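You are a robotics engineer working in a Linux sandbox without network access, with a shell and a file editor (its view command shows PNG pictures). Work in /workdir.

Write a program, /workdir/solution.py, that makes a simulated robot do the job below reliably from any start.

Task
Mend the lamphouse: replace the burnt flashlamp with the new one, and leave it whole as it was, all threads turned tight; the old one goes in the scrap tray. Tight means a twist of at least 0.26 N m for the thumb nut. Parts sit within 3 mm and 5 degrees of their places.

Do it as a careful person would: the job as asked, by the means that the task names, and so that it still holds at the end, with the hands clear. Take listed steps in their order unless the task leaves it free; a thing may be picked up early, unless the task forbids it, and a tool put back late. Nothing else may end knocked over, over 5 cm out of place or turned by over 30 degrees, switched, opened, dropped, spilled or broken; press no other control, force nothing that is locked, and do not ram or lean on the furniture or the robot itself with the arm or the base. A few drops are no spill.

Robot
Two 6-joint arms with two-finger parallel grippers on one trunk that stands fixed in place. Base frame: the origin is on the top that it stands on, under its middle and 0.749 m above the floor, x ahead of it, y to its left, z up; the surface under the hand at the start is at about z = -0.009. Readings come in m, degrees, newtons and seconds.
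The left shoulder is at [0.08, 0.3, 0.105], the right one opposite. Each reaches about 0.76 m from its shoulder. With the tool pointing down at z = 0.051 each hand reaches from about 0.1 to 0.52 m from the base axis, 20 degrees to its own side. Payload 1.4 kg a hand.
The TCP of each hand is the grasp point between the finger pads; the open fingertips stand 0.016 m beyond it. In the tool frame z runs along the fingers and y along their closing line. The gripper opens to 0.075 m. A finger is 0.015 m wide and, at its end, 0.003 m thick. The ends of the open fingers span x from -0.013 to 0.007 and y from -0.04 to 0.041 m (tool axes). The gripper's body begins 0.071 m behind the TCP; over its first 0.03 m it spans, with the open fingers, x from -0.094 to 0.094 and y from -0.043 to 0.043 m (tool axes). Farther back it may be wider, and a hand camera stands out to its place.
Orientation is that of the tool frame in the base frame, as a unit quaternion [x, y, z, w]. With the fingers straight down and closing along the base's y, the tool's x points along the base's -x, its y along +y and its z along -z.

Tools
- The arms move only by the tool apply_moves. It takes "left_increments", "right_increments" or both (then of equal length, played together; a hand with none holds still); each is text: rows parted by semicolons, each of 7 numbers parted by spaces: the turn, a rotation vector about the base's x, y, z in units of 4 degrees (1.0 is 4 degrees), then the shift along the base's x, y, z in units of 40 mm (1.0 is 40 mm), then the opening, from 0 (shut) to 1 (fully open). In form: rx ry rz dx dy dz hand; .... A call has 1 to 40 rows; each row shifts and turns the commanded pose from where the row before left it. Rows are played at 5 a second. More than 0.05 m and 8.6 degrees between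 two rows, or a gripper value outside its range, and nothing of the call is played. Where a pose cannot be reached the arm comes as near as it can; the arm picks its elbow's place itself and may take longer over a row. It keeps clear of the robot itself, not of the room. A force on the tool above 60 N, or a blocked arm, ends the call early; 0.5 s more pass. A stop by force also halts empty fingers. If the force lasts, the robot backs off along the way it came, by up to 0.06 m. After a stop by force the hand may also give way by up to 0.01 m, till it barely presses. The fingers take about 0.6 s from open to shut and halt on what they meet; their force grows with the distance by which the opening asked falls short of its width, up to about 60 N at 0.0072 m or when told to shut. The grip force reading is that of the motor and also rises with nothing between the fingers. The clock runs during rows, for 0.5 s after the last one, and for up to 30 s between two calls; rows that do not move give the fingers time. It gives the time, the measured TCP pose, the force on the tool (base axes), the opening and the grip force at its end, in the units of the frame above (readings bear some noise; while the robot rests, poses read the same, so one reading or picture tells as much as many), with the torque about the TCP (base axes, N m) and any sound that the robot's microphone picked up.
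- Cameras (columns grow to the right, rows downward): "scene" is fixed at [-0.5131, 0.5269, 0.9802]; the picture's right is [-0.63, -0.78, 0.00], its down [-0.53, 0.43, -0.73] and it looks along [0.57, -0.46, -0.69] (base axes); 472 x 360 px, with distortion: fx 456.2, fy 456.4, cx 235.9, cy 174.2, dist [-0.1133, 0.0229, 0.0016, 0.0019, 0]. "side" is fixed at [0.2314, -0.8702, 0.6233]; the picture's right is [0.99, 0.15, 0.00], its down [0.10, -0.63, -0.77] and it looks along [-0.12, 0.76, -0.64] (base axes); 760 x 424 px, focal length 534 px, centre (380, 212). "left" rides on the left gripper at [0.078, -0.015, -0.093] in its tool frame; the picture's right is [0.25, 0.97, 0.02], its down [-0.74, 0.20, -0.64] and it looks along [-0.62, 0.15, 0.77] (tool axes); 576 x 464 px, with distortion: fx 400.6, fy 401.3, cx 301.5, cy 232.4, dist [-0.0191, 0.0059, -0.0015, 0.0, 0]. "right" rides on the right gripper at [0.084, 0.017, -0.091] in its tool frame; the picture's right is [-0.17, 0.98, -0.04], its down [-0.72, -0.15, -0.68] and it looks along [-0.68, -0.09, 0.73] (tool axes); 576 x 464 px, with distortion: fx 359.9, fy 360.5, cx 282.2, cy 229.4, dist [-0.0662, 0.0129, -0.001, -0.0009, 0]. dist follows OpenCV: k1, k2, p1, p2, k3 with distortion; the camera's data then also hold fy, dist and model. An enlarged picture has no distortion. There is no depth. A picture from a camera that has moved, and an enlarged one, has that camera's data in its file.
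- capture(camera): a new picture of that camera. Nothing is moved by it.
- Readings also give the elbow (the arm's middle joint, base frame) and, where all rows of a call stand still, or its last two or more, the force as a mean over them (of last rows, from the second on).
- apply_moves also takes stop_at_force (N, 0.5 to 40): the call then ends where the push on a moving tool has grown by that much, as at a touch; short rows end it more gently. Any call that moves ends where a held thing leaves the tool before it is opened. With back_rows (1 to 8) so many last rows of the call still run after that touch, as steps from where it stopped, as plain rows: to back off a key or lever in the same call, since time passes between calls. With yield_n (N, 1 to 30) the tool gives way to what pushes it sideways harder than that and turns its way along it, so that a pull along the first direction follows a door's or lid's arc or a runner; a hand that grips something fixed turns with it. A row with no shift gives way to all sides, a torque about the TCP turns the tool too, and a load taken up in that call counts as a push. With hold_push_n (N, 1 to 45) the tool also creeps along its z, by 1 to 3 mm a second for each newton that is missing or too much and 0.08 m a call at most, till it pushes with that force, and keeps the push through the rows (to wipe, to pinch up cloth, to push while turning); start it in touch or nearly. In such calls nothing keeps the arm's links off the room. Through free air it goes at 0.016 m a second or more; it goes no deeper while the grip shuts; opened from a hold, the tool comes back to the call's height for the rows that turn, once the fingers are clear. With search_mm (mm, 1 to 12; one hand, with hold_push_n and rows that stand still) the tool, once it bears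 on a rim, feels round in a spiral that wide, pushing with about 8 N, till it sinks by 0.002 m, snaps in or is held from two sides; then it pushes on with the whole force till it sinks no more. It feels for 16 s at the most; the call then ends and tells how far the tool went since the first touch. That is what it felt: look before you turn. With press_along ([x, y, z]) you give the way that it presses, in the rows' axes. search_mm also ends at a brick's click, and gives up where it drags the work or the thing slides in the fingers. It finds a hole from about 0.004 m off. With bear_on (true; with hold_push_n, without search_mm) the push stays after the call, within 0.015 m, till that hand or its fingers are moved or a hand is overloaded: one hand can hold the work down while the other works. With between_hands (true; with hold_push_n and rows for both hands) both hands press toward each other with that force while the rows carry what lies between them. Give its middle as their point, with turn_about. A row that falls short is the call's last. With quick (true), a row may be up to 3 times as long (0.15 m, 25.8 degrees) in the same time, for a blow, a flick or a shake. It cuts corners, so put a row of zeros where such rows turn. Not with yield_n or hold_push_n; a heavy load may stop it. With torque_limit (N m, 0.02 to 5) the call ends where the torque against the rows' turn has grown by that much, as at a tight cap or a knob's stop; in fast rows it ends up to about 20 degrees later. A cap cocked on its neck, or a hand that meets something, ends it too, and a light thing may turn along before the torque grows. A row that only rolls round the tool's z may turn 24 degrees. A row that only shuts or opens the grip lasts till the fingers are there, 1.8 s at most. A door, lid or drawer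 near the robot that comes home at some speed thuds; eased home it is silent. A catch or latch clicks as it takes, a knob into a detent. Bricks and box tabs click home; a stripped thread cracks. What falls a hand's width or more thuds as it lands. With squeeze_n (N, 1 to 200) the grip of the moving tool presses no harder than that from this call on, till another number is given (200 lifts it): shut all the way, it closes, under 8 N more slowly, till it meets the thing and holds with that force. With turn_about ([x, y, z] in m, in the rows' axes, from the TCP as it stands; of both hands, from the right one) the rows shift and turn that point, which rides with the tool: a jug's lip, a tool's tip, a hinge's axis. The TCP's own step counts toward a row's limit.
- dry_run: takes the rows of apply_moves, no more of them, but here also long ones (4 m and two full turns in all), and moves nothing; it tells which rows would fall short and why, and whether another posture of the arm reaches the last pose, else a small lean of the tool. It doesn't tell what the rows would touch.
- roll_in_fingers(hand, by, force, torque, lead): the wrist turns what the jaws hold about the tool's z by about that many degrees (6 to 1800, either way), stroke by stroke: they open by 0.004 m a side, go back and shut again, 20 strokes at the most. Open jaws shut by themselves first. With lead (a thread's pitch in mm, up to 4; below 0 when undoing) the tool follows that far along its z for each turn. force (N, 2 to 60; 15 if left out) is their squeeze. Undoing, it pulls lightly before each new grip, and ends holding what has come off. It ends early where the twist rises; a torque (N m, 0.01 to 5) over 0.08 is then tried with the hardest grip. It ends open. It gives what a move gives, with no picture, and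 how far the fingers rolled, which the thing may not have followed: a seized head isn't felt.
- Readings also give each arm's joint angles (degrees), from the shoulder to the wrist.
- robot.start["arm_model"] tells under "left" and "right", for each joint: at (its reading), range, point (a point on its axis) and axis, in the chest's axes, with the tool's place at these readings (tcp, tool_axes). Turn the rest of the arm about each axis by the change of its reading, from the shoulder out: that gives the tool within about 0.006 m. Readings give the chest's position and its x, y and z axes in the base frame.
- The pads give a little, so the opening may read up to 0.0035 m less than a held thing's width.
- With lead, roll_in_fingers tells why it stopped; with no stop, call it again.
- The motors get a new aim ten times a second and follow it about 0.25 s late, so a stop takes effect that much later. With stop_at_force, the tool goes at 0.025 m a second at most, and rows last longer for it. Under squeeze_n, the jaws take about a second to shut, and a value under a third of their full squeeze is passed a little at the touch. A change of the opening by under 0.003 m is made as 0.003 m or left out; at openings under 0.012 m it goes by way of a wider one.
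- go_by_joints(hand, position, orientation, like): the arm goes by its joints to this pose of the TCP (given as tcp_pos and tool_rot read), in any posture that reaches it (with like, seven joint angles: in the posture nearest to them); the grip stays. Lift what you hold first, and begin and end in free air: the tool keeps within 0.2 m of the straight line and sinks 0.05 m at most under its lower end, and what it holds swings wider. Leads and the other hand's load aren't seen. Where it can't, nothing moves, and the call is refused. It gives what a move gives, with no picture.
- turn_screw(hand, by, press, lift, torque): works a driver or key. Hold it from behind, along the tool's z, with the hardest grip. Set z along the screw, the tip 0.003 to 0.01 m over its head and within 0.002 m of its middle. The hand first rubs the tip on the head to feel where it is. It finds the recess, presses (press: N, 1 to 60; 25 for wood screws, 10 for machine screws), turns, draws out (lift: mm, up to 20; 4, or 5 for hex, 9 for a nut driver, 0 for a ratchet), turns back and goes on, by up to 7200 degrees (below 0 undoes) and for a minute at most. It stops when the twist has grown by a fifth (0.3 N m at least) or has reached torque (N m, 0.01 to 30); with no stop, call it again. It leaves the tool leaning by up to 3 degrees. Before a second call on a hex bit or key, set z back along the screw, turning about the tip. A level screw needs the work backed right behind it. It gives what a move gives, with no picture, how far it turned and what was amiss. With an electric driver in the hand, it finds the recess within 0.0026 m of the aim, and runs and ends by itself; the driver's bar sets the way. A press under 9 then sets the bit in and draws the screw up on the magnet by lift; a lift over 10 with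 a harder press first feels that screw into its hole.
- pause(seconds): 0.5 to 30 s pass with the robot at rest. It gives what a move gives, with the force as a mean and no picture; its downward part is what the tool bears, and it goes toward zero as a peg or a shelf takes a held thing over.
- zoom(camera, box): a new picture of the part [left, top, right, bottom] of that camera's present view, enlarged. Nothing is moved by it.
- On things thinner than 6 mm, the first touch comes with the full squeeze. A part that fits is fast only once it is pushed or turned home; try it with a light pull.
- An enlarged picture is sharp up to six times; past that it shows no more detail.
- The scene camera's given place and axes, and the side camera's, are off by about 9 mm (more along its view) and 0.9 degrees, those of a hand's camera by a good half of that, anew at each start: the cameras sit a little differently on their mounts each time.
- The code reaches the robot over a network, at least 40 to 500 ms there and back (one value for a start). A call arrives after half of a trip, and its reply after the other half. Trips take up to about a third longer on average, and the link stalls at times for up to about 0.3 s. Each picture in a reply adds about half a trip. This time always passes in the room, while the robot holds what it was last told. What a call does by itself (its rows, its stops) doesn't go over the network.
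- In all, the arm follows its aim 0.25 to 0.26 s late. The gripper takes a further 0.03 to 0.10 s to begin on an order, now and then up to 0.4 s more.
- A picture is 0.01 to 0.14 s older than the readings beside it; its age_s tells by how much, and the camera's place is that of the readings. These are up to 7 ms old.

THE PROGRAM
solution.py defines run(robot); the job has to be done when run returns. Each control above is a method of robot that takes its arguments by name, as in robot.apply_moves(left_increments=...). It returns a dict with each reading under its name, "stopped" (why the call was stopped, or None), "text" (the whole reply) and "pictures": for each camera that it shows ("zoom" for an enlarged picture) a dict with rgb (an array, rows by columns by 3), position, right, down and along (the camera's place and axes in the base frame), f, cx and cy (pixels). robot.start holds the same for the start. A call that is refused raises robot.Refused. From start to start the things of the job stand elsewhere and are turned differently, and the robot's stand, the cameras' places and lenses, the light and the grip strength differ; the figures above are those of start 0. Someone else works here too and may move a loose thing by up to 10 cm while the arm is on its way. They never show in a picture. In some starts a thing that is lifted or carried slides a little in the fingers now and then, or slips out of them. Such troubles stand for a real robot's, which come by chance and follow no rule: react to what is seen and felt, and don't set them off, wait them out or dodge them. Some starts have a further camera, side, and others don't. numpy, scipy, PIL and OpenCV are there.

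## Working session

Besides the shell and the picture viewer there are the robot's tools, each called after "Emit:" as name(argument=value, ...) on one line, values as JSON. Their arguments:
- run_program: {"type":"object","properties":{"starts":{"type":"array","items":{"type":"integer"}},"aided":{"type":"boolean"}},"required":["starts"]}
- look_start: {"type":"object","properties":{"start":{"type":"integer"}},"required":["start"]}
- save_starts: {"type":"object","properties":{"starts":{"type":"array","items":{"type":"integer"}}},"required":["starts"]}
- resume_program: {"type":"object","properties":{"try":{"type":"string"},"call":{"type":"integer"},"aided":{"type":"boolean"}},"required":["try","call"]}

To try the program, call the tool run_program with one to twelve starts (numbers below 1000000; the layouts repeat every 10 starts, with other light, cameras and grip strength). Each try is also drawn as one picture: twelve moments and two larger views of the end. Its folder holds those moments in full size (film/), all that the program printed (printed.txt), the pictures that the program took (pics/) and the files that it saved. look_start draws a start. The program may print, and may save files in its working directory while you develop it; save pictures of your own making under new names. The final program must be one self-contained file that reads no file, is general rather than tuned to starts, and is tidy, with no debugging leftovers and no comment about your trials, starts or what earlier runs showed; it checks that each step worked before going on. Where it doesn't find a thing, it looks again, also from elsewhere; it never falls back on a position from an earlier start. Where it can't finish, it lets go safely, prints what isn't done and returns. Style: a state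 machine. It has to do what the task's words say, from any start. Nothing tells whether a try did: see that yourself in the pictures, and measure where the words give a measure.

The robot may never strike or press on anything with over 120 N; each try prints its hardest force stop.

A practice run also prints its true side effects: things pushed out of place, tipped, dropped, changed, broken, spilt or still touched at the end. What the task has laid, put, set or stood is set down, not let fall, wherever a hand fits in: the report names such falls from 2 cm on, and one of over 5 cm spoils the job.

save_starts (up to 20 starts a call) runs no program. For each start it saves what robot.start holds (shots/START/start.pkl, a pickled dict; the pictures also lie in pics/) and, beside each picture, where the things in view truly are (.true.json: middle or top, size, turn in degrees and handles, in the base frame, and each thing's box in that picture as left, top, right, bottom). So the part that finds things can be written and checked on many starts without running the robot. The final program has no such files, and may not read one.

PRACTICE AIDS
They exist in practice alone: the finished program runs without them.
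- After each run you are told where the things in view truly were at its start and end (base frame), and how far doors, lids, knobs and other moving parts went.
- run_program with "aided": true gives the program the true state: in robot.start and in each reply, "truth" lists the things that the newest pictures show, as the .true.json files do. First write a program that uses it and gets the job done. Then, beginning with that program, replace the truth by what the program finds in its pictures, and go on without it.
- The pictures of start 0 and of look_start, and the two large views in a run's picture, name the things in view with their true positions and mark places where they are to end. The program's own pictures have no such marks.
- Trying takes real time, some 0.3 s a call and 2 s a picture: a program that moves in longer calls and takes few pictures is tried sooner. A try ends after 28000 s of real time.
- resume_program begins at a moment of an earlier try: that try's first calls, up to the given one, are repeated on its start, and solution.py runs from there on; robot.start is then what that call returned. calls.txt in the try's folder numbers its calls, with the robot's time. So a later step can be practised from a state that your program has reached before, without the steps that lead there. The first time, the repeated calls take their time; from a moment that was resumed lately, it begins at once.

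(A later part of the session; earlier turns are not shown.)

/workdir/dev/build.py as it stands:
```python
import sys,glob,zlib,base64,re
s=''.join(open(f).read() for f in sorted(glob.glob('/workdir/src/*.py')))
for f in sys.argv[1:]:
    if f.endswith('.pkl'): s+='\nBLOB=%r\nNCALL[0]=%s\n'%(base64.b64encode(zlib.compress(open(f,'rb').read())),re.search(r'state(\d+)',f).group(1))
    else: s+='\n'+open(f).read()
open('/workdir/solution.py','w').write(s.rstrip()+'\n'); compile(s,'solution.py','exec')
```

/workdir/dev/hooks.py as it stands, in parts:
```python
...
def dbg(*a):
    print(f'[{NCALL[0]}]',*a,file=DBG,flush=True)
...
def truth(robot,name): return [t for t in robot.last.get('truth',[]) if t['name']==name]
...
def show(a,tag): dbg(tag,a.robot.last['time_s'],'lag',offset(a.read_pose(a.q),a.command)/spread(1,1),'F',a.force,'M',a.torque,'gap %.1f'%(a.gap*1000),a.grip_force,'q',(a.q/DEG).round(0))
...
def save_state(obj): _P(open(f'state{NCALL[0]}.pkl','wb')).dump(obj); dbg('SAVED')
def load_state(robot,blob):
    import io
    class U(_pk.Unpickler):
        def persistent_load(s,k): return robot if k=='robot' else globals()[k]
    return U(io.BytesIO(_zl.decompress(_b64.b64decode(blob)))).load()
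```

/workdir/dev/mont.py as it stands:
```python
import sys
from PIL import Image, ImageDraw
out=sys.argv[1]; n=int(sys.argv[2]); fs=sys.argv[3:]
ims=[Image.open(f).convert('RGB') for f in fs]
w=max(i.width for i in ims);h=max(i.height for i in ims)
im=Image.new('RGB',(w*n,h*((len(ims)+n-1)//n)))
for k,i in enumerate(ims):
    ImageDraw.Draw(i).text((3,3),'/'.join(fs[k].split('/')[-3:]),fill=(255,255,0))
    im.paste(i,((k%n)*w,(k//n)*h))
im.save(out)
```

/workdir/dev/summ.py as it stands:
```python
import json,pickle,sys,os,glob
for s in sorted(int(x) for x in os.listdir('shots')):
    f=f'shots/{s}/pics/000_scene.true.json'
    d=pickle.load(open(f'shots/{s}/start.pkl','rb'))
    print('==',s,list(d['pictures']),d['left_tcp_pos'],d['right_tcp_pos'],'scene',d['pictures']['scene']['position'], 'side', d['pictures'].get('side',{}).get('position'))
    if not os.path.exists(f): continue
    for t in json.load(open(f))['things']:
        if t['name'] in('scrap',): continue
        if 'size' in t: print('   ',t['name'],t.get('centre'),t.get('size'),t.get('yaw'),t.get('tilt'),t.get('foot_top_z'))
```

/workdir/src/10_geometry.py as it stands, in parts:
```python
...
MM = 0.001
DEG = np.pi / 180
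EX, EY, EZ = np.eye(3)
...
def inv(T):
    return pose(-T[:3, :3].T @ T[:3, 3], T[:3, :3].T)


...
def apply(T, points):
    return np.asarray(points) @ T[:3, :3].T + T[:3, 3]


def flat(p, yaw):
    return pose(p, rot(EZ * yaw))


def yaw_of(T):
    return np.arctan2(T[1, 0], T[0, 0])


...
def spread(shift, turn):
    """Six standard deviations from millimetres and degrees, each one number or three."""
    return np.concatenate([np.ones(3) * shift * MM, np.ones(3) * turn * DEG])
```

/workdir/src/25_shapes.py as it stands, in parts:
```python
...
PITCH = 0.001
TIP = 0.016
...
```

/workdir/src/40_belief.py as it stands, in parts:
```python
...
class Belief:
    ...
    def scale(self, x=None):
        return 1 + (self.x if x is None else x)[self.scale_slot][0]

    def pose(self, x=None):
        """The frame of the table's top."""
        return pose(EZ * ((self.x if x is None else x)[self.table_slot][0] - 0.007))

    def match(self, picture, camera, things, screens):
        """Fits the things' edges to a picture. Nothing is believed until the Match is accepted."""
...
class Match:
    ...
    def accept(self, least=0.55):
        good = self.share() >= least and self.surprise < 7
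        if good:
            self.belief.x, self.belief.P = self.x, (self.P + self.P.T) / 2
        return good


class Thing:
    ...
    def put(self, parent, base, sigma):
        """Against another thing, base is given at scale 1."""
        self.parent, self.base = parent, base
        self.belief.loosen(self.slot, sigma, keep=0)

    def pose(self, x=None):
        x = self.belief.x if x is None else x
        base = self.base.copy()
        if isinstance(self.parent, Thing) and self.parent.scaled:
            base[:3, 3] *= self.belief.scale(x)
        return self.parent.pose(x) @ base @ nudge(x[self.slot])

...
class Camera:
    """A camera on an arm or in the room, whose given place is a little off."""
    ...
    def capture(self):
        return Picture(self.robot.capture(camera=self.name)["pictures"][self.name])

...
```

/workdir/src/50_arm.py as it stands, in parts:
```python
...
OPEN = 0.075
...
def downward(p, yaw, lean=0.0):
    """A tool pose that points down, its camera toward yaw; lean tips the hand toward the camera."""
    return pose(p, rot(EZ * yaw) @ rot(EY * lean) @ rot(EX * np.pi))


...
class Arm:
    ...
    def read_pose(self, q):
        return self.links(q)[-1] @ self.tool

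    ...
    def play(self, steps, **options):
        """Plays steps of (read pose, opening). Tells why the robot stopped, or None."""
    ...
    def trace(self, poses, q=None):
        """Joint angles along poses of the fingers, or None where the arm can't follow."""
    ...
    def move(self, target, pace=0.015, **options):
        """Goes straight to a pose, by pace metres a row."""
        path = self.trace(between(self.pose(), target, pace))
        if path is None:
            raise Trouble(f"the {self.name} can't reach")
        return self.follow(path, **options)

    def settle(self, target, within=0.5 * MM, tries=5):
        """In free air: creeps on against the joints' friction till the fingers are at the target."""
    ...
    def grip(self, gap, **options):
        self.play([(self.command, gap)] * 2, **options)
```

View /workdir/view/m.png

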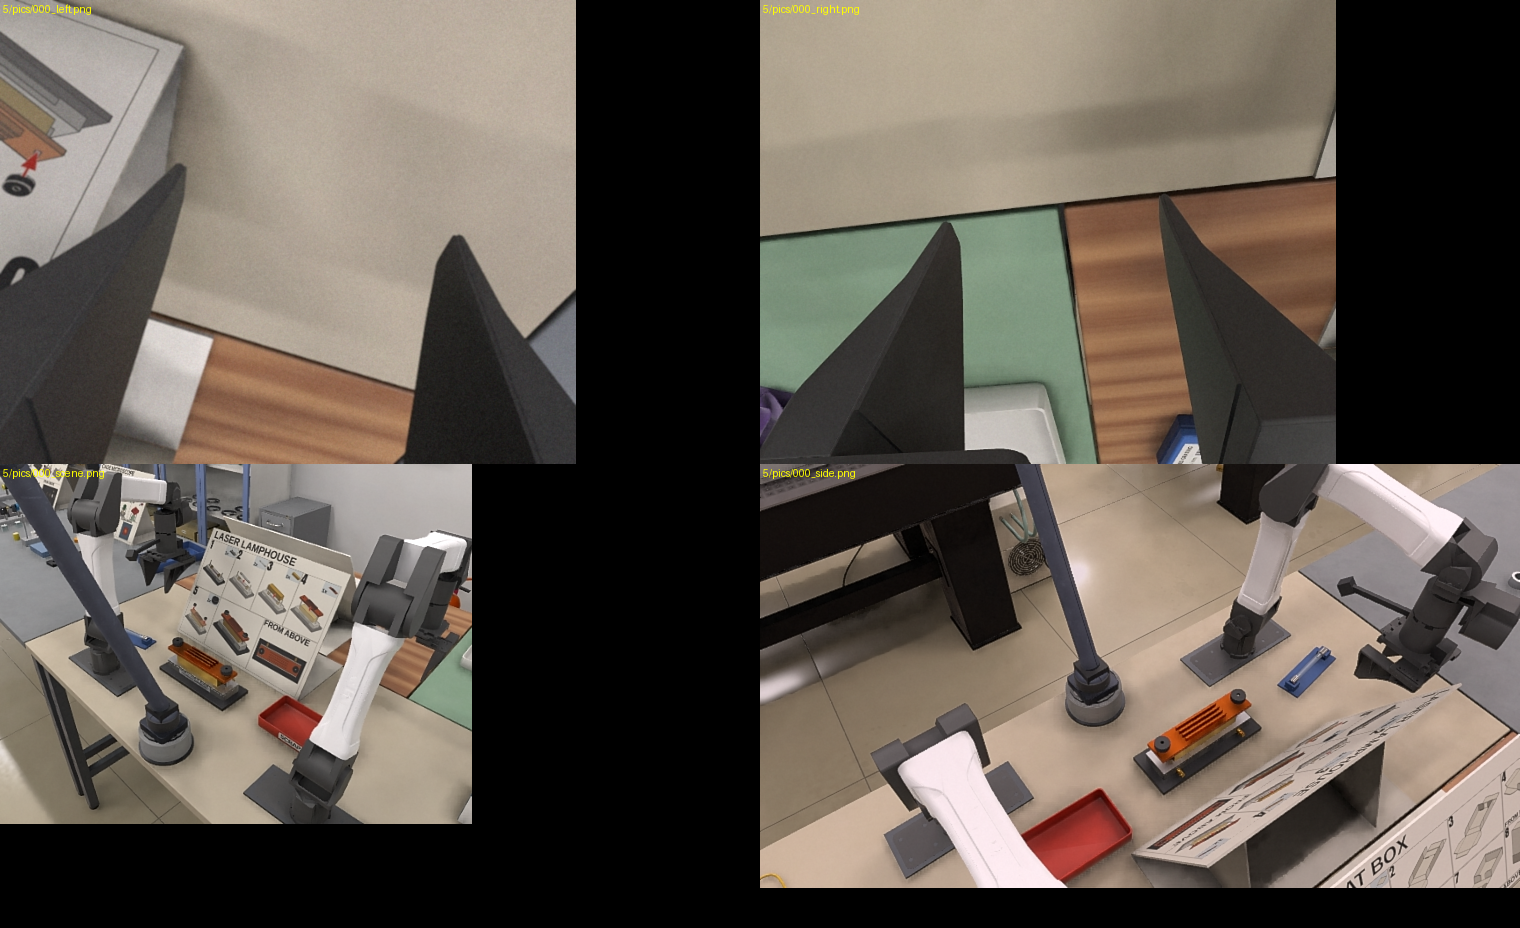

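View /workdir/view/all_scene.png

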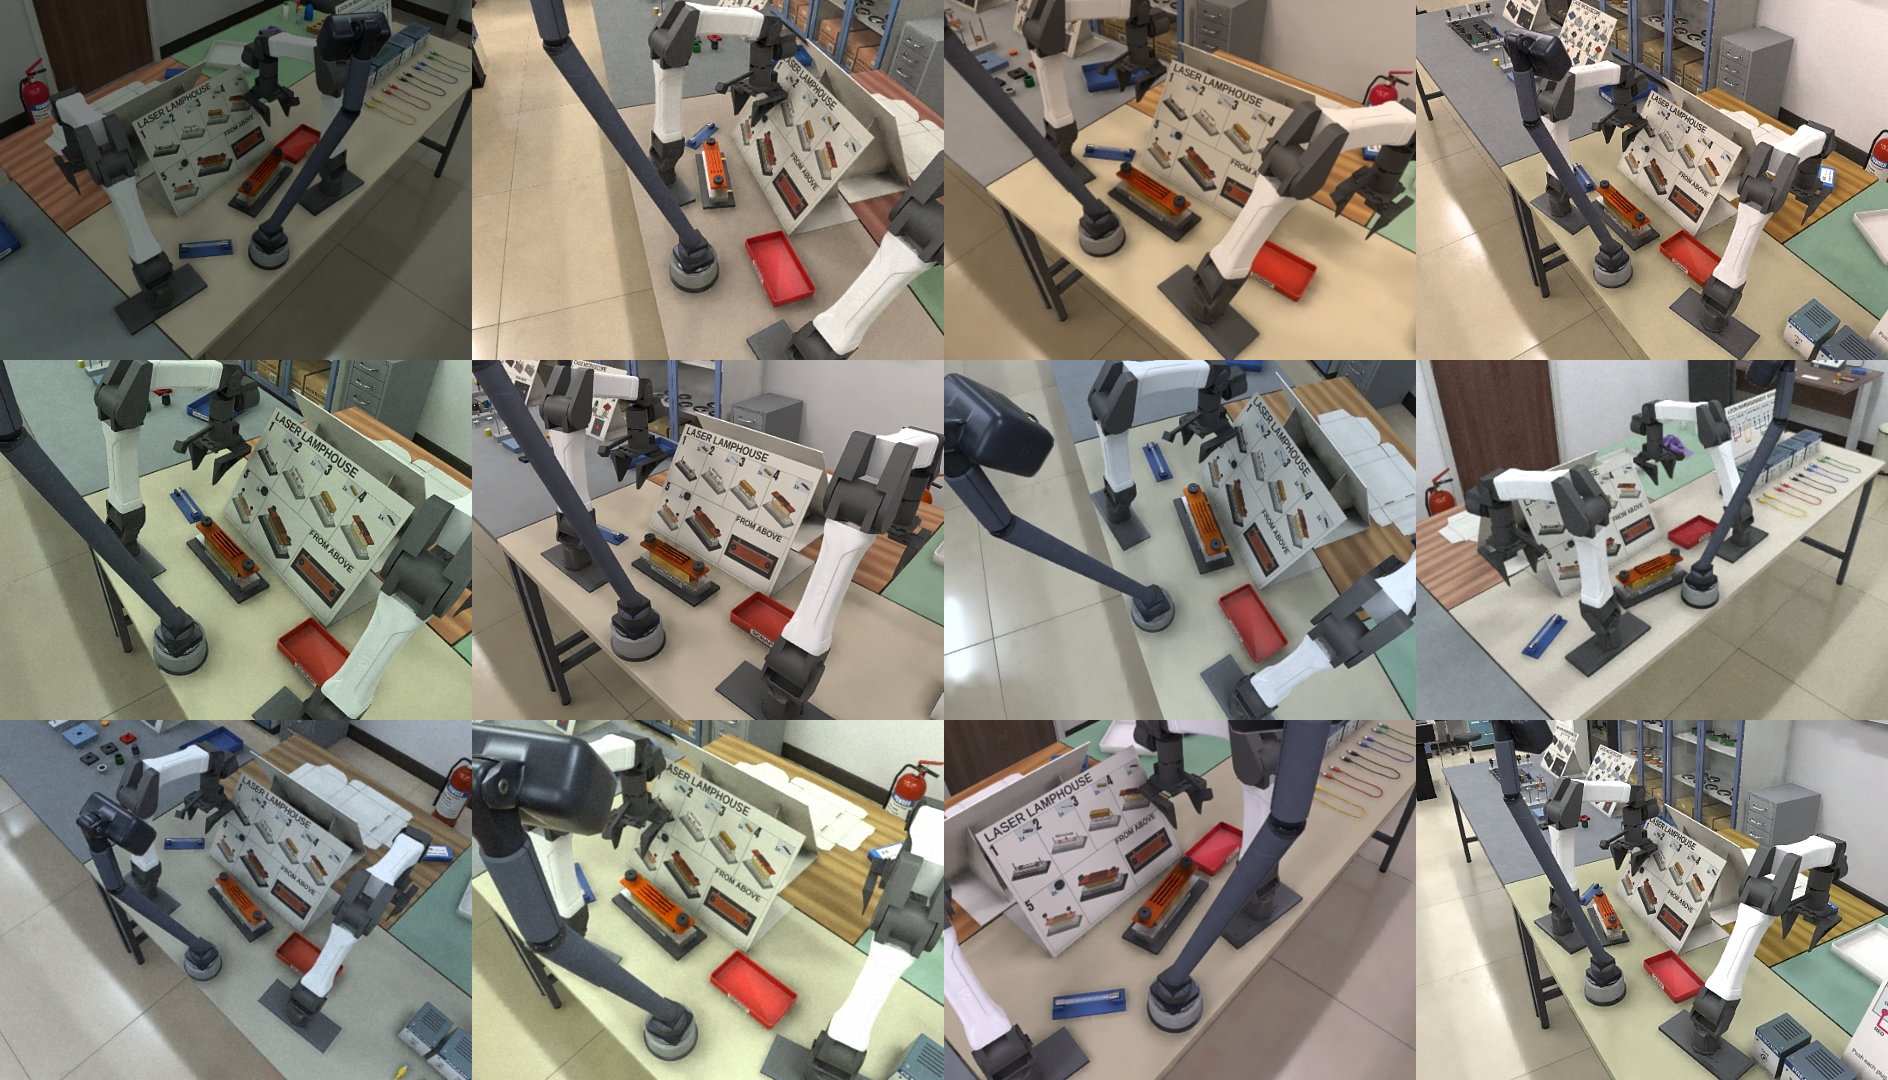

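```bash
cd /workdir && cat > dev/e5.py <<'EOF'
def exp(robot):
    B,a,body,hood,plate,nuts=load_state(robot,BLOB)
    house=[body,hood,plate,nuts[1]]
    def look(things=None):
        things=things or house
        return B.match(a.camera.look(),a.camera,list(things),[a]+[t for t in house if t not in things]).accept()
    def tr(*names):
        robot.capture(camera='side'); dbg('TRUE',[(t['name'],t['centre'],t['size'],t['yaw'],t['tilt']) for n in names for t in truth(robot,n)])
    def zoom(T,p,r): a.camera.look(apply(T,np.array(p)+r*np.vstack([np.eye(3),-np.eye(3)])))
    s=B.scale(); zt=B.pose()[2,3]
    n=nuts[1]; spot=(.26,.43)
    p=n.pose()[:3,3]+EZ*(TIP+.003); w=.0273*s
    way=a.base-p; mid=np.arctan2(way[1],way[0]); half=105*DEG
    a.asked=w+.016
    a.move(downward(p+EZ*.04,mid),.025); look()
    T=downward(p+EZ*.025,mid-half); a.move(T); a.settle(T); look()
    p=n.pose()[:3,3]+EZ*(TIP+.003); T=downward(p,mid-half); a.move(T,.008); a.settle(T); look(); show(a,'at')
    N=10
    for k in range(11):
        rise=2*half/(2*np.pi)*PITCH*s*(k<9)
        fw=a.trace([downward(p+EZ*rise*i/N,mid-half+2*half*i/N) for i in range(N+1)]); g=0 if k==0 else w-.005
        if k==10: fw=fw[:6]
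        a.play([(a.read_pose(fw[0]),a.asked)]+[(a.read_pose(q),g) for q in fw+[fw[-1]]],quick=True); p=p+EZ*rise
        if k==10: break
        bk=a.trace([downward(p,mid+half-2*half*i/N) for i in range(N+1)])
        a.play([(a.command,w+.014)]+[(a.read_pose(q),w+.014) for q in bk],quick=True)
    a.move(downward(p+EZ*.03,mid),.005); a.camera.look(); zoom(a.pose(),(0,0,.01),.02); house.remove(n)
    a.move(downward((.23,.25,.13),160*DEG)); a.move(downward((*spot,.13),200*DEG))
    T=downward((*spot,zt+TIP+.003),200*DEG); a.move(pose(EZ*.01)@T); a.move(pose(-EZ*.003)@T,.003,rest=3); show(a,'down')
    a.grip(.05); a.move(downward((*spot,.13),200*DEG)); a.camera.look(); a.move(downward((.23,.25,.13),160*DEG))
    save_state((B,a,body,hood,plate,nuts))
    yaw=yaw_of(body.pose())+np.pi
    for part,h,spot,py in ((plate,.010,(.36,.40),200*DEG),(hood,.018,(.05,.13),90*DEG)):
        a.asked=OPEN
        p=part.pose()[:3,3]+EZ*h
        a.move(downward(apply(body.pose(),(-.05,0,.13)),yaw)); look(); zoom(body.pose(),(-.085*s,0,.07*s),.015); zoom(body.pose(),(-.07*s,0,.05*s),.03)
        a.move(downward(p+EZ*.05,yaw)); look()
        p=part.pose()[:3,3]+EZ*h; T=downward(p,yaw); a.move(T); a.settle(T); look()
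        a.grip(0,squeeze_n=25); show(a,'gripped'); look()
        part.put(a,inv(a.pose())@part.pose(),spread(1,1))
        for dz in (.01,.02,.03,.05):
            a.move(downward(p+EZ*dz,yaw),.005,rest=3); show(a,'lift'); look()
        tr('clamp plate','reflector hood','lamphouse body')
        if part is plate: a.move(downward((.26,.28,.14),120*DEG)); a.move(downward((.28,.40,.13),150*DEG))
        a.move(downward((*spot,.11),py))
        T=downward((*spot,zt+h),py); a.move(pose(EZ*.01)@T); a.move(pose(-EZ*.003)@T,.003,rest=3); show(a,'down')
        part.put(B,inv(B.pose())@part.pose(),spread(2,2))
        a.grip(OPEN); a.move(downward((*spot,.12),py)); look([part])
        if part is plate: a.move(downward((.28,.40,.13),150*DEG))
        a.move(downward((.20,.18,.13),120*DEG))
        house.remove(part)
        save_state((B,a,body,hood,plate,nuts))
    tr('burnt flashlamp','new flashlamp','lamp cradle','scrap tray','leaflet')
    for x,y,z,dy in ((-.05,0,.12,0),(0,0,.085,0),(0,-.01,.10,60),(0,-.02,.10,90),(0,-.06,.085,90),(-.03,0,.11,-40)):
        a.move(downward(apply(body.pose(),(x,y,.12)),yaw+dy*DEG));a.move(downward(apply(body.pose(),(x,y,z)),yaw+dy*DEG)); look()
        for e in (-1,1): zoom(body.pose(),(e*.06*s,0,.045*s),.022)
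        a.move(downward(apply(body.pose(),(x,y,.12)),yaw+dy*DEG))
    c=truth(robot,'lamp cradle')[0]; C=flat([*c['centre'][:2],zt],c['yaw']*DEG)
    a.move(downward((.23,.25,.13),160*DEG))
    for x,y,z,yw in ((.21,.36,.11,200),(.2,.37,.07,110),(.2,.35,.07,280),(.21,.36,.06,150)):
        a.move(downward((x,y,.11),yw*DEG)); a.move(downward((x,y,z),yw*DEG)); a.camera.look()
        for e in (-1,1): zoom(C,(e*.055*s,0,.015*s),.022)
        a.move(downward((x,y,.11),200*DEG))
    a.move(downward((.23,.25,.13),160*DEG))
    save_state((B,a,body,hood,plate,nuts))
EOF
python3 dev/build.py dev/hooks.py dev/e5.py runs/007_start5/state69.pkl; python3 dev/summ.py | sed -n '/== 5 /,/== 6/p' | cut -c1-200
```

```text
== 5 ['scene', 'right', 'left', 'side'] [0.2918, 0.3744, 0.12] [0.3971, -0.2954, 0.1201] scene [-0.3375 -0.4733  0.6268] side [ 0.5762 -0.3168  0.8447]
    lamphouse body [0.186, 0.088, 0.034] [0.217, 0.085, 0.077] -91.0 0 [-0.004, 0.072]
    new flashlamp [0.187, 0.361, 0.015] [0.113, 0.011, 0.011] 99.0 13 [0.008, 0.021]
    reflector hood [0.186, 0.088, 0.041] [0.134, 0.032, 0.026] -91.0 0 [0.028, 0.054]
    clamp plate [0.186, 0.089, 0.063] [0.189, 0.042, 0.017] -91.0 0 [0.054, 0.072]
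    thumb nut [0.188, 0.169, 0.069] [0.026, 0.026, 0.015] -91.0 0 [0.062, 0.077]
    thumb nut [0.185, 0.008, 0.07] [0.026, 0.026, 0.015] 151.0 0 [0.063, 0.078]
    lamp cradle [0.187, 0.361, 0.005] [0.132, 0.045, 0.019] -81.0 0 [-0.004, 0.015]
    scrap tray [0.206, -0.189, 0.01] [0.178, 0.095, 0.028] -92.0 0 [-0.004, 0.023]
    leaflet [0.378, 0.084, 0.128] [0.42, 0.193, 0.265] -92.0 0 [-0.004, 0.261]
    leaflet [0.579, 0.13, 0.128] [0.42, 0.193, 0.265] 88.0 0 [-0.004, 0.261]
    white tray [0.765, -0.458, 0.011] [0.201, 0.201, 0.03] 88.0 0 [-0.004, 0.026]
== 6 ['scene', 'right', 'left', 'side'] [0.3042, 0.2959, 0.1328] [0.3965, -0.2956, 0.1205] scene [-0.1002 -0.2963  0.9046] side [-0.6362 -0.7053  0.5303]
```

```bash
cd /workdir && sed -i 's/(.36,.40),200/(.39,.41),200/; s/downward((.26,.28,.14),120\*DEG)/downward((.22,.28,.13),110*DEG)/; s/(.28,.40,.13)/(.27,.40,.13)/g' dev/e5.py && python3 dev/build.py dev/hooks.py dev/e5.py runs/007_start5/state69.pkl
```

```text
(no output)
```

Emit:
resume_program(try="007_start5", call=69, aided=true)

```text
start 5: the program crashed; ended at 129 s after 0 calls; force stops 0; side effects: none; picture: runs/008_start5/film.png
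truly, at the start (base frame, m): lamphouse body middle [0.186, 0.088, 0.034], turned -91.0 degrees; new flashlamp middle [0.187, 0.361, 0.015], turned 99.0 degrees; reflector hood middle [0.186, 0.088, 0.041], turned -91.0 degrees; clamp plate middle [0.186, 0.089, 0.063], turned -91.0 degrees; thumb nut middle [0.188, 0.169, 0.069], turned -91.0 degrees; thumb nut middle [0.185, 0.008, 0.07], turned 151.0 degrees; scrap top [0.206, -0.189, 0.0], turned -92.0 degrees; lamp cradle middle [0.187, 0.361, 0.005], turned -81.0 degrees; scrap tray middle [0.206, -0.189, 0.01], turned -92.0 degrees; leaflet middle [0.378, 0.084, 0.128], turned -92.0 degrees; leaflet middle [0.579, 0.13, 0.128], turned 88.0 degrees; white tray middle [0.765, -0.458, 0.011], turned 88.0 degrees
truly, at the end (base frame, m): lamphouse body middle [0.186, 0.088, 0.034], turned -91.0 degrees; new flashlamp middle [0.187, 0.361, 0.015], turned 99.0 degrees; reflector hood middle [0.186, 0.089, 0.041], turned -91.0 degrees; clamp plate middle [0.186, 0.088, 0.063], turned -91.0 degrees; thumb nut middle [0.27, 0.36, 0.003], turned 17.0 degrees; thumb nut middle [0.185, 0.008, 0.07], turned 151.0 degrees; scrap top [0.206, -0.189, 0.0], turned -92.0 degrees; lamp cradle middle [0.187, 0.361, 0.005], turned -81.0 degrees; leaflet middle [0.378, 0.084, 0.128], turned -92.0 degrees; scrap tray middle [0.206, -0.189, 0.01], turned -92.0 degrees; leaflet middle [0.579, 0.13, 0.128], turned 88.0 degrees; white tray middle [0.765, -0.458, 0.011], turned 88.0 degrees
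Traceback (most recent call last):
KeyError: 'run'
```

```bash
cd /workdir && grep -n "^def run\|^def exp" solution.py; ls -la solution.py runs/008_start5
```

```text
818:def exp(robot):
-rw-r--r-- 1 agent agent 3928551 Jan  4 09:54 solution.py

runs/008_start5:
total 5052
drwxr-xr-x  3 agent agent    4096 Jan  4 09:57 .
drwxr-xr-x 12 agent agent    4096 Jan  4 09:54 ..
-rw-r--r--  1 agent agent    1441 Jan  1  1970 calls.txt
-rw-r--r--  1 agent agent       0 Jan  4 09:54 dbg.txt
drwxr-xr-x  2 agent agent    4096 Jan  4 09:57 film
-rw-r--r--  1 agent agent 1220120 Jan  1  1970 film.png
-rw-r--r--  1 agent agent     315 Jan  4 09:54 printed.txt
-rw-r--r--  1 agent agent 3928551 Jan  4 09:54 solution.py
```

```bash
cd /workdir && head -4 dev/e4.py > dev/exp.py && python3 dev/build.py dev/hooks.py dev/exp.py dev/e5.py runs/007_start5/state69.pkl && grep -n "^def run\|^def exp" solution.py
```

```text
818:def run(robot):
823:def exp(robot):
```

Emit:
resume_program(try="007_start5", call=69, aided=true)

```text
start 5: the program ran to its end; ended at 386 s after 176 calls; force stops 0; side effects: none; picture: runs/009_start5/film.png
truly, at the start (base frame, m): lamphouse body middle [0.186, 0.088, 0.034], turned -91.0 degrees; new flashlamp middle [0.187, 0.361, 0.015], turned 99.0 degrees; reflector hood middle [0.186, 0.088, 0.041], turned -91.0 degrees; clamp plate middle [0.186, 0.089, 0.063], turned -91.0 degrees; thumb nut middle [0.188, 0.169, 0.069], turned -91.0 degrees; thumb nut middle [0.185, 0.008, 0.07], turned 151.0 degrees; scrap top [0.206, -0.189, 0.0], turned -92.0 degrees; lamp cradle middle [0.187, 0.361, 0.005], turned -81.0 degrees; scrap tray middle [0.206, -0.189, 0.01], turned -92.0 degrees; leaflet middle [0.378, 0.084,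 0.128], turned -92.0 degrees; leaflet middle [0.579, 0.13, 0.128], turned 88.0 degrees; white tray middle [0.765, -0.458, 0.011], turned 88.0 degrees
truly, at the end (base frame, m): lamphouse body middle [0.183, 0.086, 0.034], turned -91.0 degrees; new flashlamp middle [0.187, 0.361, 0.015], turned 99.0 degrees; reflector hood middle [0.183, 0.086, 0.041], turned -91.0 degrees; clamp plate middle [0.405, 0.406, 0.004], turned 18.0 degrees; thumb nut middle [0.27, 0.36, 0.003], turned 17.0 degrees; thumb nut middle [0.273, 0.429, 0.003], turned -67.0 degrees; scrap top [0.206, -0.189, 0.0], turned -92.0 degrees; lamp cradle middle [0.187, 0.361, 0.005], turned -81.0 degrees; leaflet middle [0.378, 0.084, 0.128], turned -92.0 degrees; scrap tray middle [0.206, -0.189, 0.01], turned -92.0 degrees; leaflet middle [0.579, 0.13, 0.128], turned 88.0 degrees; white tray middle [0.765, -0.458, 0.011], turned 88.0 degrees
```

```bash
cd /workdir && cut -c1-260 runs/009_start5/dbg.txt
```

```text
[71]   fit left 0.84 z=2.4 d=1.5mm/0.2 | body=0.93/24 hood=0.00/0 plate=0.81/49 nut1=0.80/24
[78]   fit left 0.90 z=4.4 d=1.6mm/0.1 | body=0.90/28 hood=0.10/6 plate=0.96/63 nut1=0.93/26
[85]   fit left 0.92 z=2.5 d=0.2mm/0.1 | body=0.95/31 hood=0.22/7 plate=0.96/60 nut1=0.96/28
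[85] at 147.4 lag [ 3.14 -5.03  5.25  1.27 -0.07 -0.25] F [-0.5 -0.3  1.9] M [0.04 0.01 0.03] gap 41.4 0.0 q [ 77.   9. 105.  63.  90. -99.]
[113] down 230.5 lag [ 1.79 -0.61  4.1   0.19  0.49 -0.24] F [ 0.2  -0.58  2.33] M [ 0.05  0.01 -0.03] gap 24.5 32.7 q [-30.   8. 122.  47.  90. -13.]
[117] SAVED
[119]   fit left 0.86 z=2.8 d=1.0mm/0.1 | body=0.92/66 hood=0.00/0 plate=0.81/70
[123]   fit left 0.95 z=2.0 d=0.6mm/0.1 | body=0.96/51 hood=0.00/0 plate=0.94/56
[130]   fit left 0.91 z=1.5 d=0.3mm/0.2 | body=0.94/41 hood=0.00/0 plate=0.89/63
[131] gripped 252.0 lag [-0.8   0.52 -2.24 -0.54 -0.55 -0.05] F [-0.05  0.05 -0.29] M [0.   0.02 0.  ] gap 41.4 23.6 q [ 66.   4. 115.  59.  90. -27.]
[132]   fit left 0.91 z=2.0 d=0.4mm/0.2 | body=0.93/33 hood=0.00/0 plate=0.90/62
[133] lift 253.9 lag [-1.44  1.5  -4.92 -0.69 -1.02 -0.17] F [ 0.1   0.17 -2.54] M [-0.01 -0.01 -0.01] gap 41.4 23.6 q [ 66.   4. 113.  61.  90. -27.]
[134]   fit left 0.88 z=1.5 d=0.4mm/0.1 | body=0.98/29 hood=0.00/0 plate=0.84/63
[135] lift 255.9 lag [-1.44  1.48 -6.34 -0.73 -0.97  0.07] F [ 0.42 -0.46 -2.39] M [-0.04  0.    0.02] gap 41.4 23.6 q [ 66.   4. 112.  63.  90. -27.]
[136]   fit left 0.91 z=1.0 d=0.2mm/0.0 | body=0.98/11 hood=0.00/0 plate=0.89/63
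[137] lift 258.1 lag [-1.3   1.07 -8.2  -0.8  -1.24  0.11] F [-0.18 -0.04 -2.64] M [ 0.03 -0.01 -0.01] gap 41.4 24.1 q [ 66.   4. 110.  65.  90. -27.]
[138]   fit left 0.91 z=0.4 d=0.1mm/0.0 | body=0.98/11 hood=0.00/0 plate=0.89/63
[139] lift 260.6 lag [-2.12  1.45 -5.95 -0.51 -0.66  0.04] F [-0.05  0.2  -2.57] M [-0.01  0.   -0.04] gap 41.4 23.8 q [ 66.   2. 106.  69.  90. -27.]
[140]   fit left 0.89 z=0.6 d=0.1mm/0.0 | body=0.98/11 hood=0.00/0 plate=0.87/63
[141] TRUE [('clamp plate', [0.185, 0.088, 0.107], [0.189, 0.042, 0.017], -91.0, 0), ('reflector hood', [0.186, 0.089, 0.041], [0.134, 0.032, 0.026], -91.0, 0), ('lamphouse body', [0.186, 0.088, 0.034], [0.217, 0.085, 0.077], -91.0, 0)]
[146] down 274.2 lag [ 3.63  1.23 14.12 -0.34  0.77 -0.25] F [ 1.87 -0.91  7.91] M [ 0.16  0.15 -0.04] gap 41.4 23.7 q [-18.  30.  92.  54.  90.  -1.]
[149]   fit left 0.96 z=4.4 d=11.0mm/1.7 | plate=0.96/52
[151] SAVED
[153]   fit left 0.83 z=1.8 d=0.7mm/0.1 | body=0.92/83 hood=0.63/42
[157]   fit left 0.93 z=1.9 d=0.8mm/0.1 | body=0.98/72 hood=0.80/32
[164]   fit left 0.90 z=2.0 d=0.7mm/0.1 | body=0.92/55 hood=0.88/34
[165] gripped 298.3 lag [ 0.58  1.8  -1.33 -0.24 -0.26 -0.2 ] F [ 0.36 -0.55  0.1 ] M [0.04 0.21 0.05] gap 49.0 24.7 q [ 66.   5. 118.  54.  90. -27.]
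[166]   fit left 0.87 z=1.7 d=0.6mm/0.1 | body=0.88/53 hood=0.87/37
[167] lift 300.3 lag [ -2.91   2.34 -11.21  -0.18  -0.52  -0.18] F [  0.87   2.48 -10.23] M [-0.02  0.03 -0.03] gap 49.0 24.7 q [ 66.   5. 118.  55.  90. -27.]
[168]   fit left 0.91 z=3.0 d=0.9mm/0.2 | body=0.94/52 hood=0.87/36
[169] lift 302.6 lag [ -1.59   2.15 -20.75  -0.99  -0.65   0.23] F [ -0.44   2.03 -18.14] M [ 0.  -0.1  0. ] gap 49.0 24.9 q [ 66.   6. 117.  56.  90. -27.]
[170]   fit left 0.81 z=5.6 d=1.5mm/0.1 | body=0.95/53 hood=0.61/35
[171] apply_moves {'stopped': 'stopped in row 7 (left hand): the held thing left the tool; the commanded pose is now the measured one', 'stopped in row 7 (left hand)': 'the held thing left the tool; the commanded pose is now the measured one'}
[171] lift 304.7 lag [0. 0. 0. 0. 0. 0.] F [-0.1  1.6 -1. ] M [ 0.01 -0.01 -0.03] gap 33.1 0.1 q [ 66.   3. 113.  62.  90. -27.]
[172]   fit left 0.39 z=3.5 d=1.5mm/0.2 | body=0.99/23 hood=0.00/35
[173] lift 307.1 lag [-1.72  1.36 -4.01 -0.63 -0.37 -0.04] F [-0.09 -0.03 -0.65] M [-0.06  0.   -0.02] gap 0.0 42.0 q [ 66.   3. 109.  66.  90. -27.]
[174]   fit left 0.55 z=4.3 d=2.1mm/0.3 | body=1.00/29 hood=0.05/26
[175] TRUE [('clamp plate', [0.405, 0.406, 0.004], [0.189, 0.042, 0.017], 18.0, 0), ('reflector hood', [0.183, 0.086, 0.041], [0.134, 0.032, 0.026], -91.0, 0), ('lamphouse body', [0.183, 0.086, 0.034], [0.217, 0.085, 0.077], -91.0, 0)]
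[178] down 314.2 lag [ 3.03  0.82  6.15 -0.24  0.85 -0.34] F [-0.45 -1.16  8.07] M [ 0.09 -0.06 -0.01] gap 0.0 42.0 q [ 93.  -8. 137.  47.  90.   0.]
[181]   fit left 0.00 z=0.5 d=0.6mm/1.0 | hood=0.00/30
[182] SAVED
[183] TRUE [('new flashlamp', [0.187, 0.361, 0.015], [0.113, 0.011, 0.011], 99.0, 13), ('lamp cradle', [0.187, 0.361, 0.005], [0.132, 0.045, 0.019], -81.0, 0), ('scrap tray', [0.206, -0.189, 0.01], [0.178, 0.095, 0.028], -92.0, 0), ('leaflet', [0.378, 0.084, 0
[186]   fit left 0.80 z=4.4 d=2.9mm/0.4 | body=0.80/88
[192]   fit left 0.87 z=2.8 d=1.8mm/0.2 | body=0.87/80
[198]   fit left 0.54 z=3.8 d=2.8mm/0.3 | body=0.54/64
[204]   fit left 0.68 z=3.5 d=2.7mm/0.3 | body=0.68/110
[210]   fit left 0.70 z=1.4 d=0.8mm/0.1 | body=0.70/70
[216]   fit left 0.67 z=4.0 d=2.5mm/0.2 | body=0.67/65
[245] SAVED
[245] real s 256
```

View /workdir/runs/009_start5/film.png

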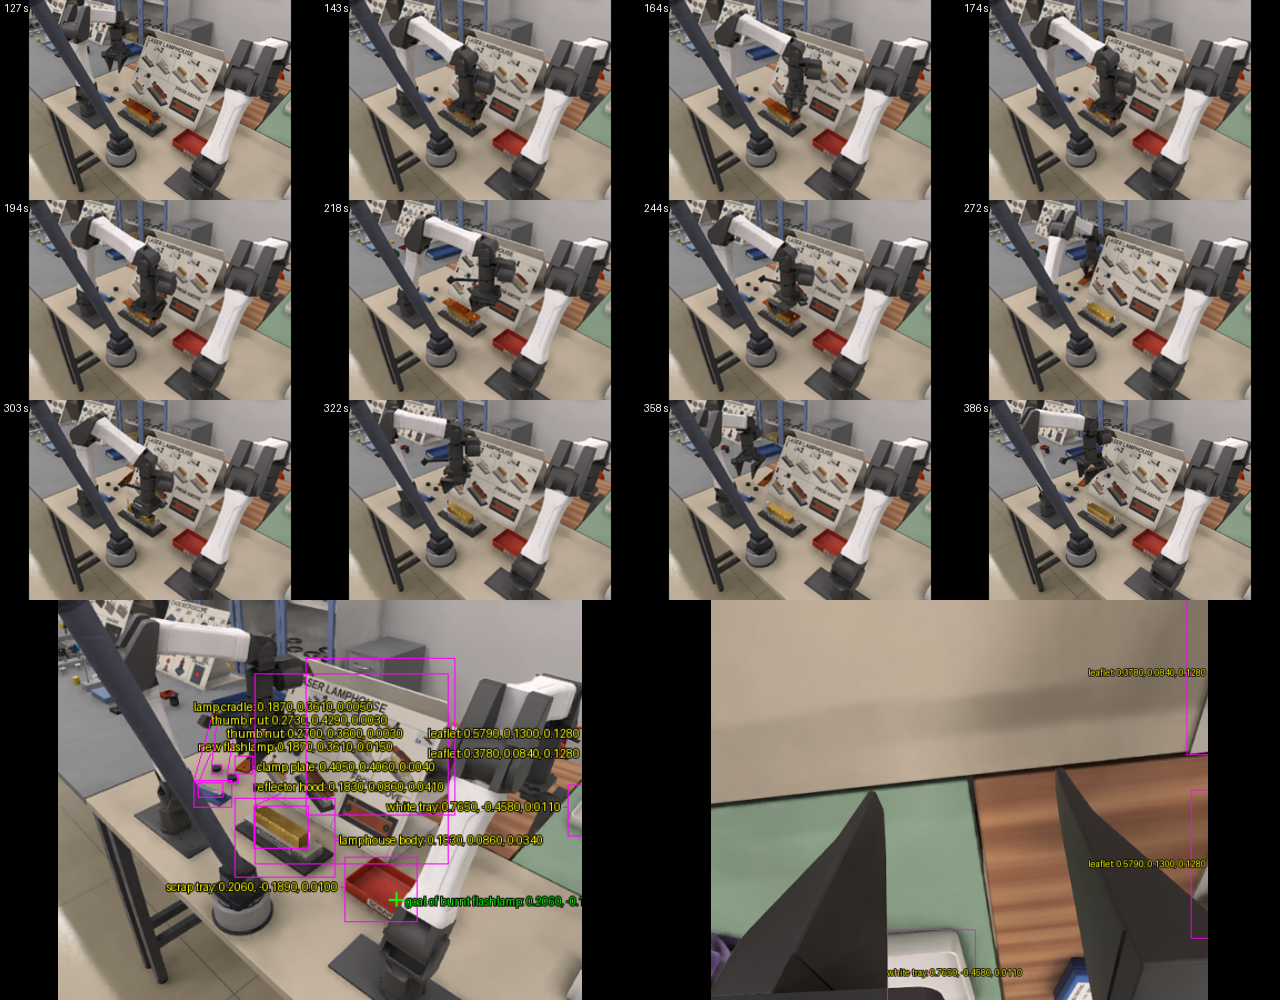

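```bash
cd /workdir && ls runs/009_start5/pics | grep png | tr '\n' ' '; cd runs/009_start5; python3 ../../dev/mont.py ../../view/m.png 3 o0164_0.jpg o0166_0.jpg o0168_0.jpg o0132_0.jpg o0140_0.jpg o0204_0.jpg
```

```text
091_left.png 099_left.png 107_left.png 137_left.png 138_zoom.png 146_left.png 149_left.png 150_zoom.png 151_zoom.png 153_left.png 161_left.png 163_left.png 165_left.png 167_left.png 170_left.png 172_left.png 173_side.png 182_left.png 187_left.png 188_zoom.png 189_zoom.png 191_left.png 198_left.png 200_left.png 202_left.png 205_left.png 207_left.png 209_left.png 210_side.png 216_left.png 219_side.png 222_left.png 223_zoom.png 224_zoom.png 228_left.png 229_zoom.png 230_zoom.png 234_left.png 235_zoom.png 236_zoom.png 241_left.png 242_zoom.png 243_zoom.png 247_left.png 248_zoom.png 249_zoom.png 253_left.png 254_zoom.png 255_zoom.png 261_left.png 262_zoom.png 263_zoom.png 267_left.png 268_zoom.png 269_zoom.png 273_left.png 274_zoom.png 275_zoom.png 280_left.png 281_zoom.png 282_zoom.png 
```

View /workdir/view/m.png

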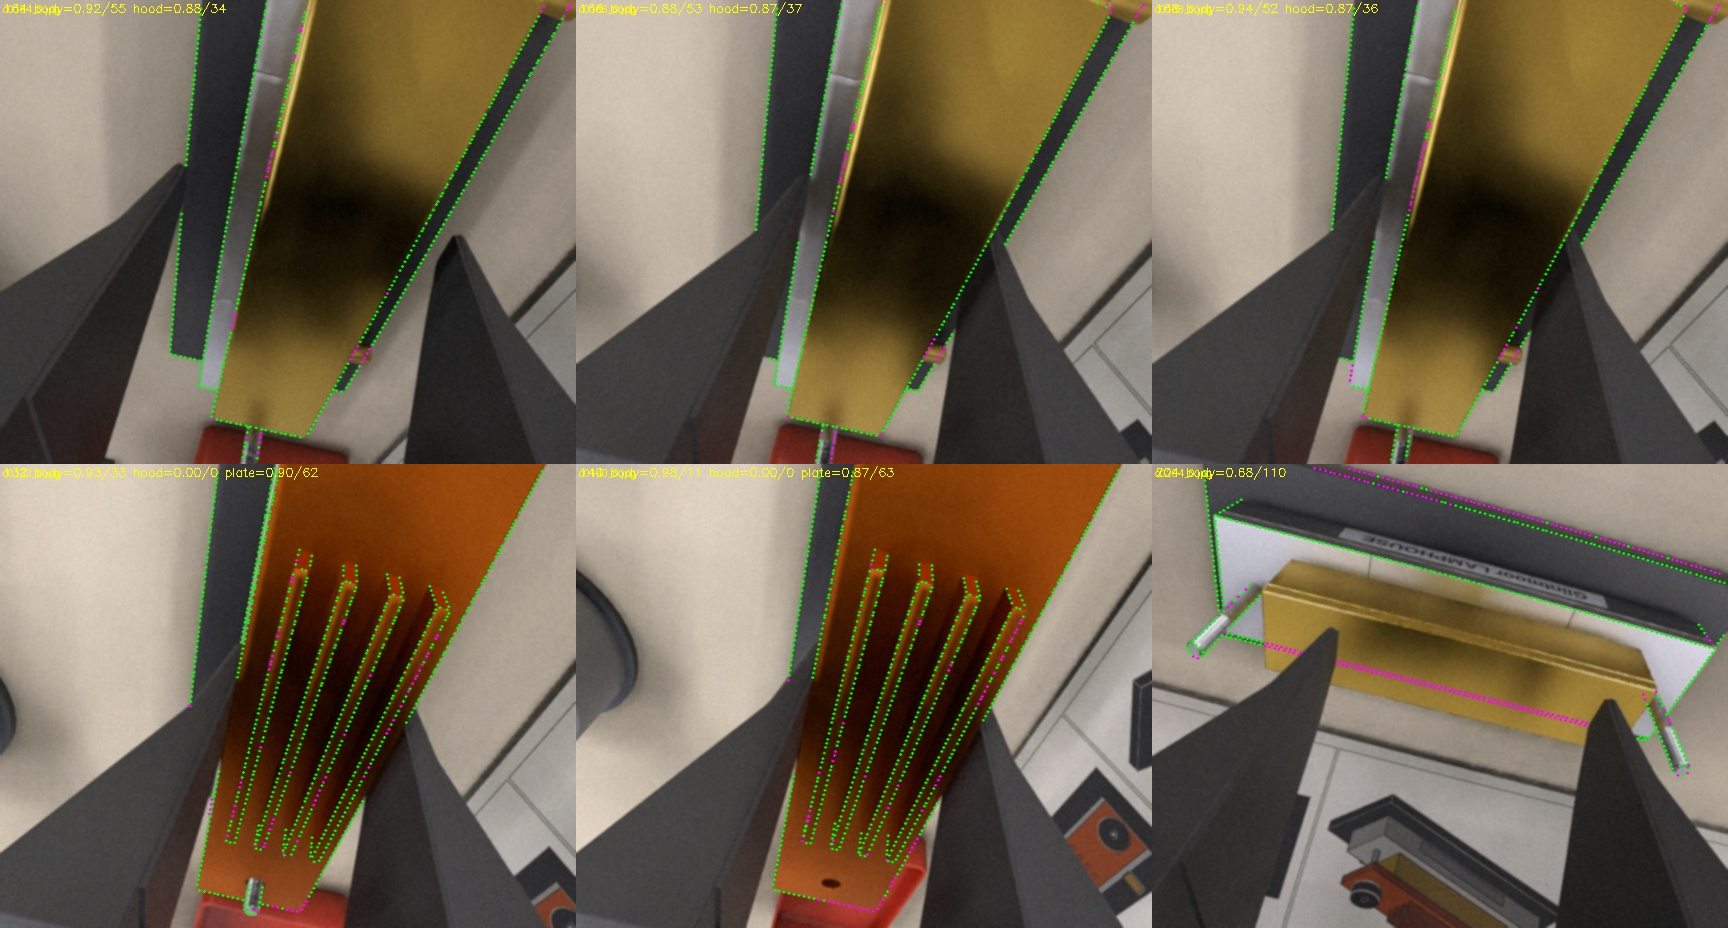

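```bash
cd /workdir && python3 - <<'EOF'
s=open('dev/e5.py').read()
head=s[:s.index("    n=nuts[1]; spot")].replace("house=[body,hood,plate,nuts[1]]","house=[body,hood]")
tail=s[s.index("    yaw=yaw_of(body.pose())+np.pi"):]
tail=tail.replace("((plate,.010,(.39,.41),200*DEG),(hood,.018,(.05,.13),90*DEG))","((hood,.025,(.06,.13),90*DEG),)")
tail=tail[:tail.index("    c=truth(robot,'lamp cradle')")]
touch='''
    top=hood.pose()[:3,3]+EZ*.028*s; a.asked=.010
    a.move(downward(top+EZ*.05,yaw)); a.asked=OPEN; a.move(downward(top+EZ*.035,yaw),rest=4); look(); a.grip(.014)
    for z in (26,23,21,19,17,15,13,11,9):
        a.move(downward(top+EZ*z*MM,yaw),rest=3); show(a,'cmd %d at %.2f'%(z,(a.pose()[2,3]-top[2])*1000))
    side=Camera(robot,B,'side'); side.look(top+.02*np.vstack([np.eye(3),-np.eye(3)]))
    side=Camera(robot,B,'scene'); side.look(top+.02*np.vstack([np.eye(3),-np.eye(3)])); zoom(a.pose(),(0,0,.016),.015)
    a.move(downward(top+EZ*.05,yaw))
'''
tail=tail.replace("    for part,h,spot,py",touch+"    for part,h,spot,py")
tail+='''
    save_state((B,a,body,hood,plate,nuts))
    robot.capture(camera='side'); dbg([t for t in robot.last['truth'] if 'flash' in t['name']])
    z=[t for t in robot.last['truth'] if t['name']=='burnt flashlamp'][0]['centre'][2]+.004+zt
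    p=body.pose()[:3,3]*(1,1,0)+EZ*(z+.013); a.asked=.03
    a.move(downward(p+EZ*.06,yaw)); T=downward(p+EZ*.015,yaw); a.move(T); a.settle(T); look()
    p[:2]=body.pose()[:2,3]; T=downward(p,yaw); a.move(T,.005); a.settle(T); look(); show(a,'at lamp')
    a.grip(0,squeeze_n=12); show(a,'gripped'); look()
    for dz in (.005,.01,.015,.02,.03,.06):
        a.move(downward(p+EZ*dz,yaw),.005,rest=3); show(a,'lift'); look()
    tr('burnt flashlamp','lamphouse body'); save_state((B,a,body,hood,plate,nuts))
    t=truth(robot,'scrap tray')[0]['centre']
    for y,z,l in ((0,.12,8),(-.1,.11,18),(-.17,.08,20)): a.move(downward((t[0],y,z),100*DEG,l*DEG)); a.camera.look()
    a.move(downward((t[0],-.1,.11),100*DEG,18*DEG));a.move(downward((t[0],0,.12),100*DEG,8*DEG))
    a.move(downward((.115,.1,.12),yaw)); T=downward((.115,.1,zt+.0195),yaw); a.move(pose(EZ*.01)@T); a.move(pose(-EZ*.003)@T,.003,rest=3); show(a,'down')
    a.grip(.022); a.move(downward((.115,.1,.12),yaw)); a.asked=OPEN
    for x,y,z,dy in ((-.05,0,.12,0),(0,0,.095,0),(0,-.01,.10,60),(0,-.02,.10,90),(-.03,0,.11,-40)):
        a.move(downward(apply(body.pose(),(x,y,.12)),yaw+dy*DEG));a.move(downward(apply(body.pose(),(x,y,z)),yaw+dy*DEG)); look()
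        for e in (-1,1): zoom(body.pose(),(e*.06*s,0,.045*s),.022)
        a.move(downward(apply(body.pose(),(x,y,.12)),yaw+dy*DEG))
'''
tail=tail.replace("(0,0,.085,0)","(0,0,.095,0)").replace("(0,-.06,.085,90)","(0,-.06,.09,90)")
open('dev/e6.py','w').write(head+tail)
EOF
python3 dev/build.py dev/hooks.py dev/exp.py dev/e6.py runs/009_start5/state151.pkl; grep -n . runs/009_start5/calls.txt | sed -n '148,153p'
```

```text
148:148 278.5 s apply_moves
149:149 278.6 s capture
150:150 281.3 s apply_moves
151:151 285.3 s apply_moves
152:152 287.1 s apply_moves
153:153 287.1 s capture
```

Emit:
resume_program(try="009_start5", call=151, aided=true)

```text
start 5: the program ran to its end; ended at 451 s after 161 calls; force stops 0; side effects: wj reflector is still touched; picture: runs/010_start5/film.png
truly, at the start (base frame, m): lamphouse body middle [0.186, 0.088, 0.034], turned -91.0 degrees; new flashlamp middle [0.187, 0.361, 0.015], turned 99.0 degrees; reflector hood middle [0.186, 0.088, 0.041], turned -91.0 degrees; clamp plate middle [0.186, 0.089, 0.063], turned -91.0 degrees; thumb nut middle [0.188, 0.169, 0.069], turned -91.0 degrees; thumb nut middle [0.185, 0.008, 0.07], turned 151.0 degrees; scrap top [0.206, -0.189, 0.0], turned -92.0 degrees; lamp cradle middle [0.187, 0.361, 0.005], turned -81.0 degrees; scrap tray middle [0.206, -0.189, 0.01], turned -92.0 degrees; leaflet middle [0.378, 0.084, 0.128], turned -92.0 degrees; leaflet middle [0.579, 0.13, 0.128], turned 88.0 degrees; white tray middle [0.765, -0.458, 0.011], turned 88.0 degrees
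truly, at the end (base frame, m): lamphouse body middle [0.186, 0.088, 0.034], turned -91.0 degrees; new flashlamp middle [0.187, 0.361, 0.015], turned 99.0 degrees; reflector hood middle [0.065, 0.129, 0.038], turned -91.0 degrees; clamp plate middle [0.405, 0.406, 0.004], turned 18.0 degrees; thumb nut middle [0.27, 0.36, 0.003], turned 17.0 degrees; thumb nut middle [0.273, 0.429, 0.003], turned -67.0 degrees; burnt flashlamp middle [0.122, 0.098, 0.002], turned -91.0 degrees; scrap top [0.206, -0.189, 0.0], turned -92.0 degrees; leaflet middle [0.378, 0.084, 0.128], turned -92.0 degrees; scrap tray middle [0.206, -0.189, 0.01], turned -92.0 degrees; lamp cradle middle [0.187, 0.361, 0.005], turned -81.0 degrees; leaflet middle [0.579, 0.13, 0.128], turned 88.0 degrees; white tray middle [0.765, -0.458, 0.011], turned 88.0 degrees
```

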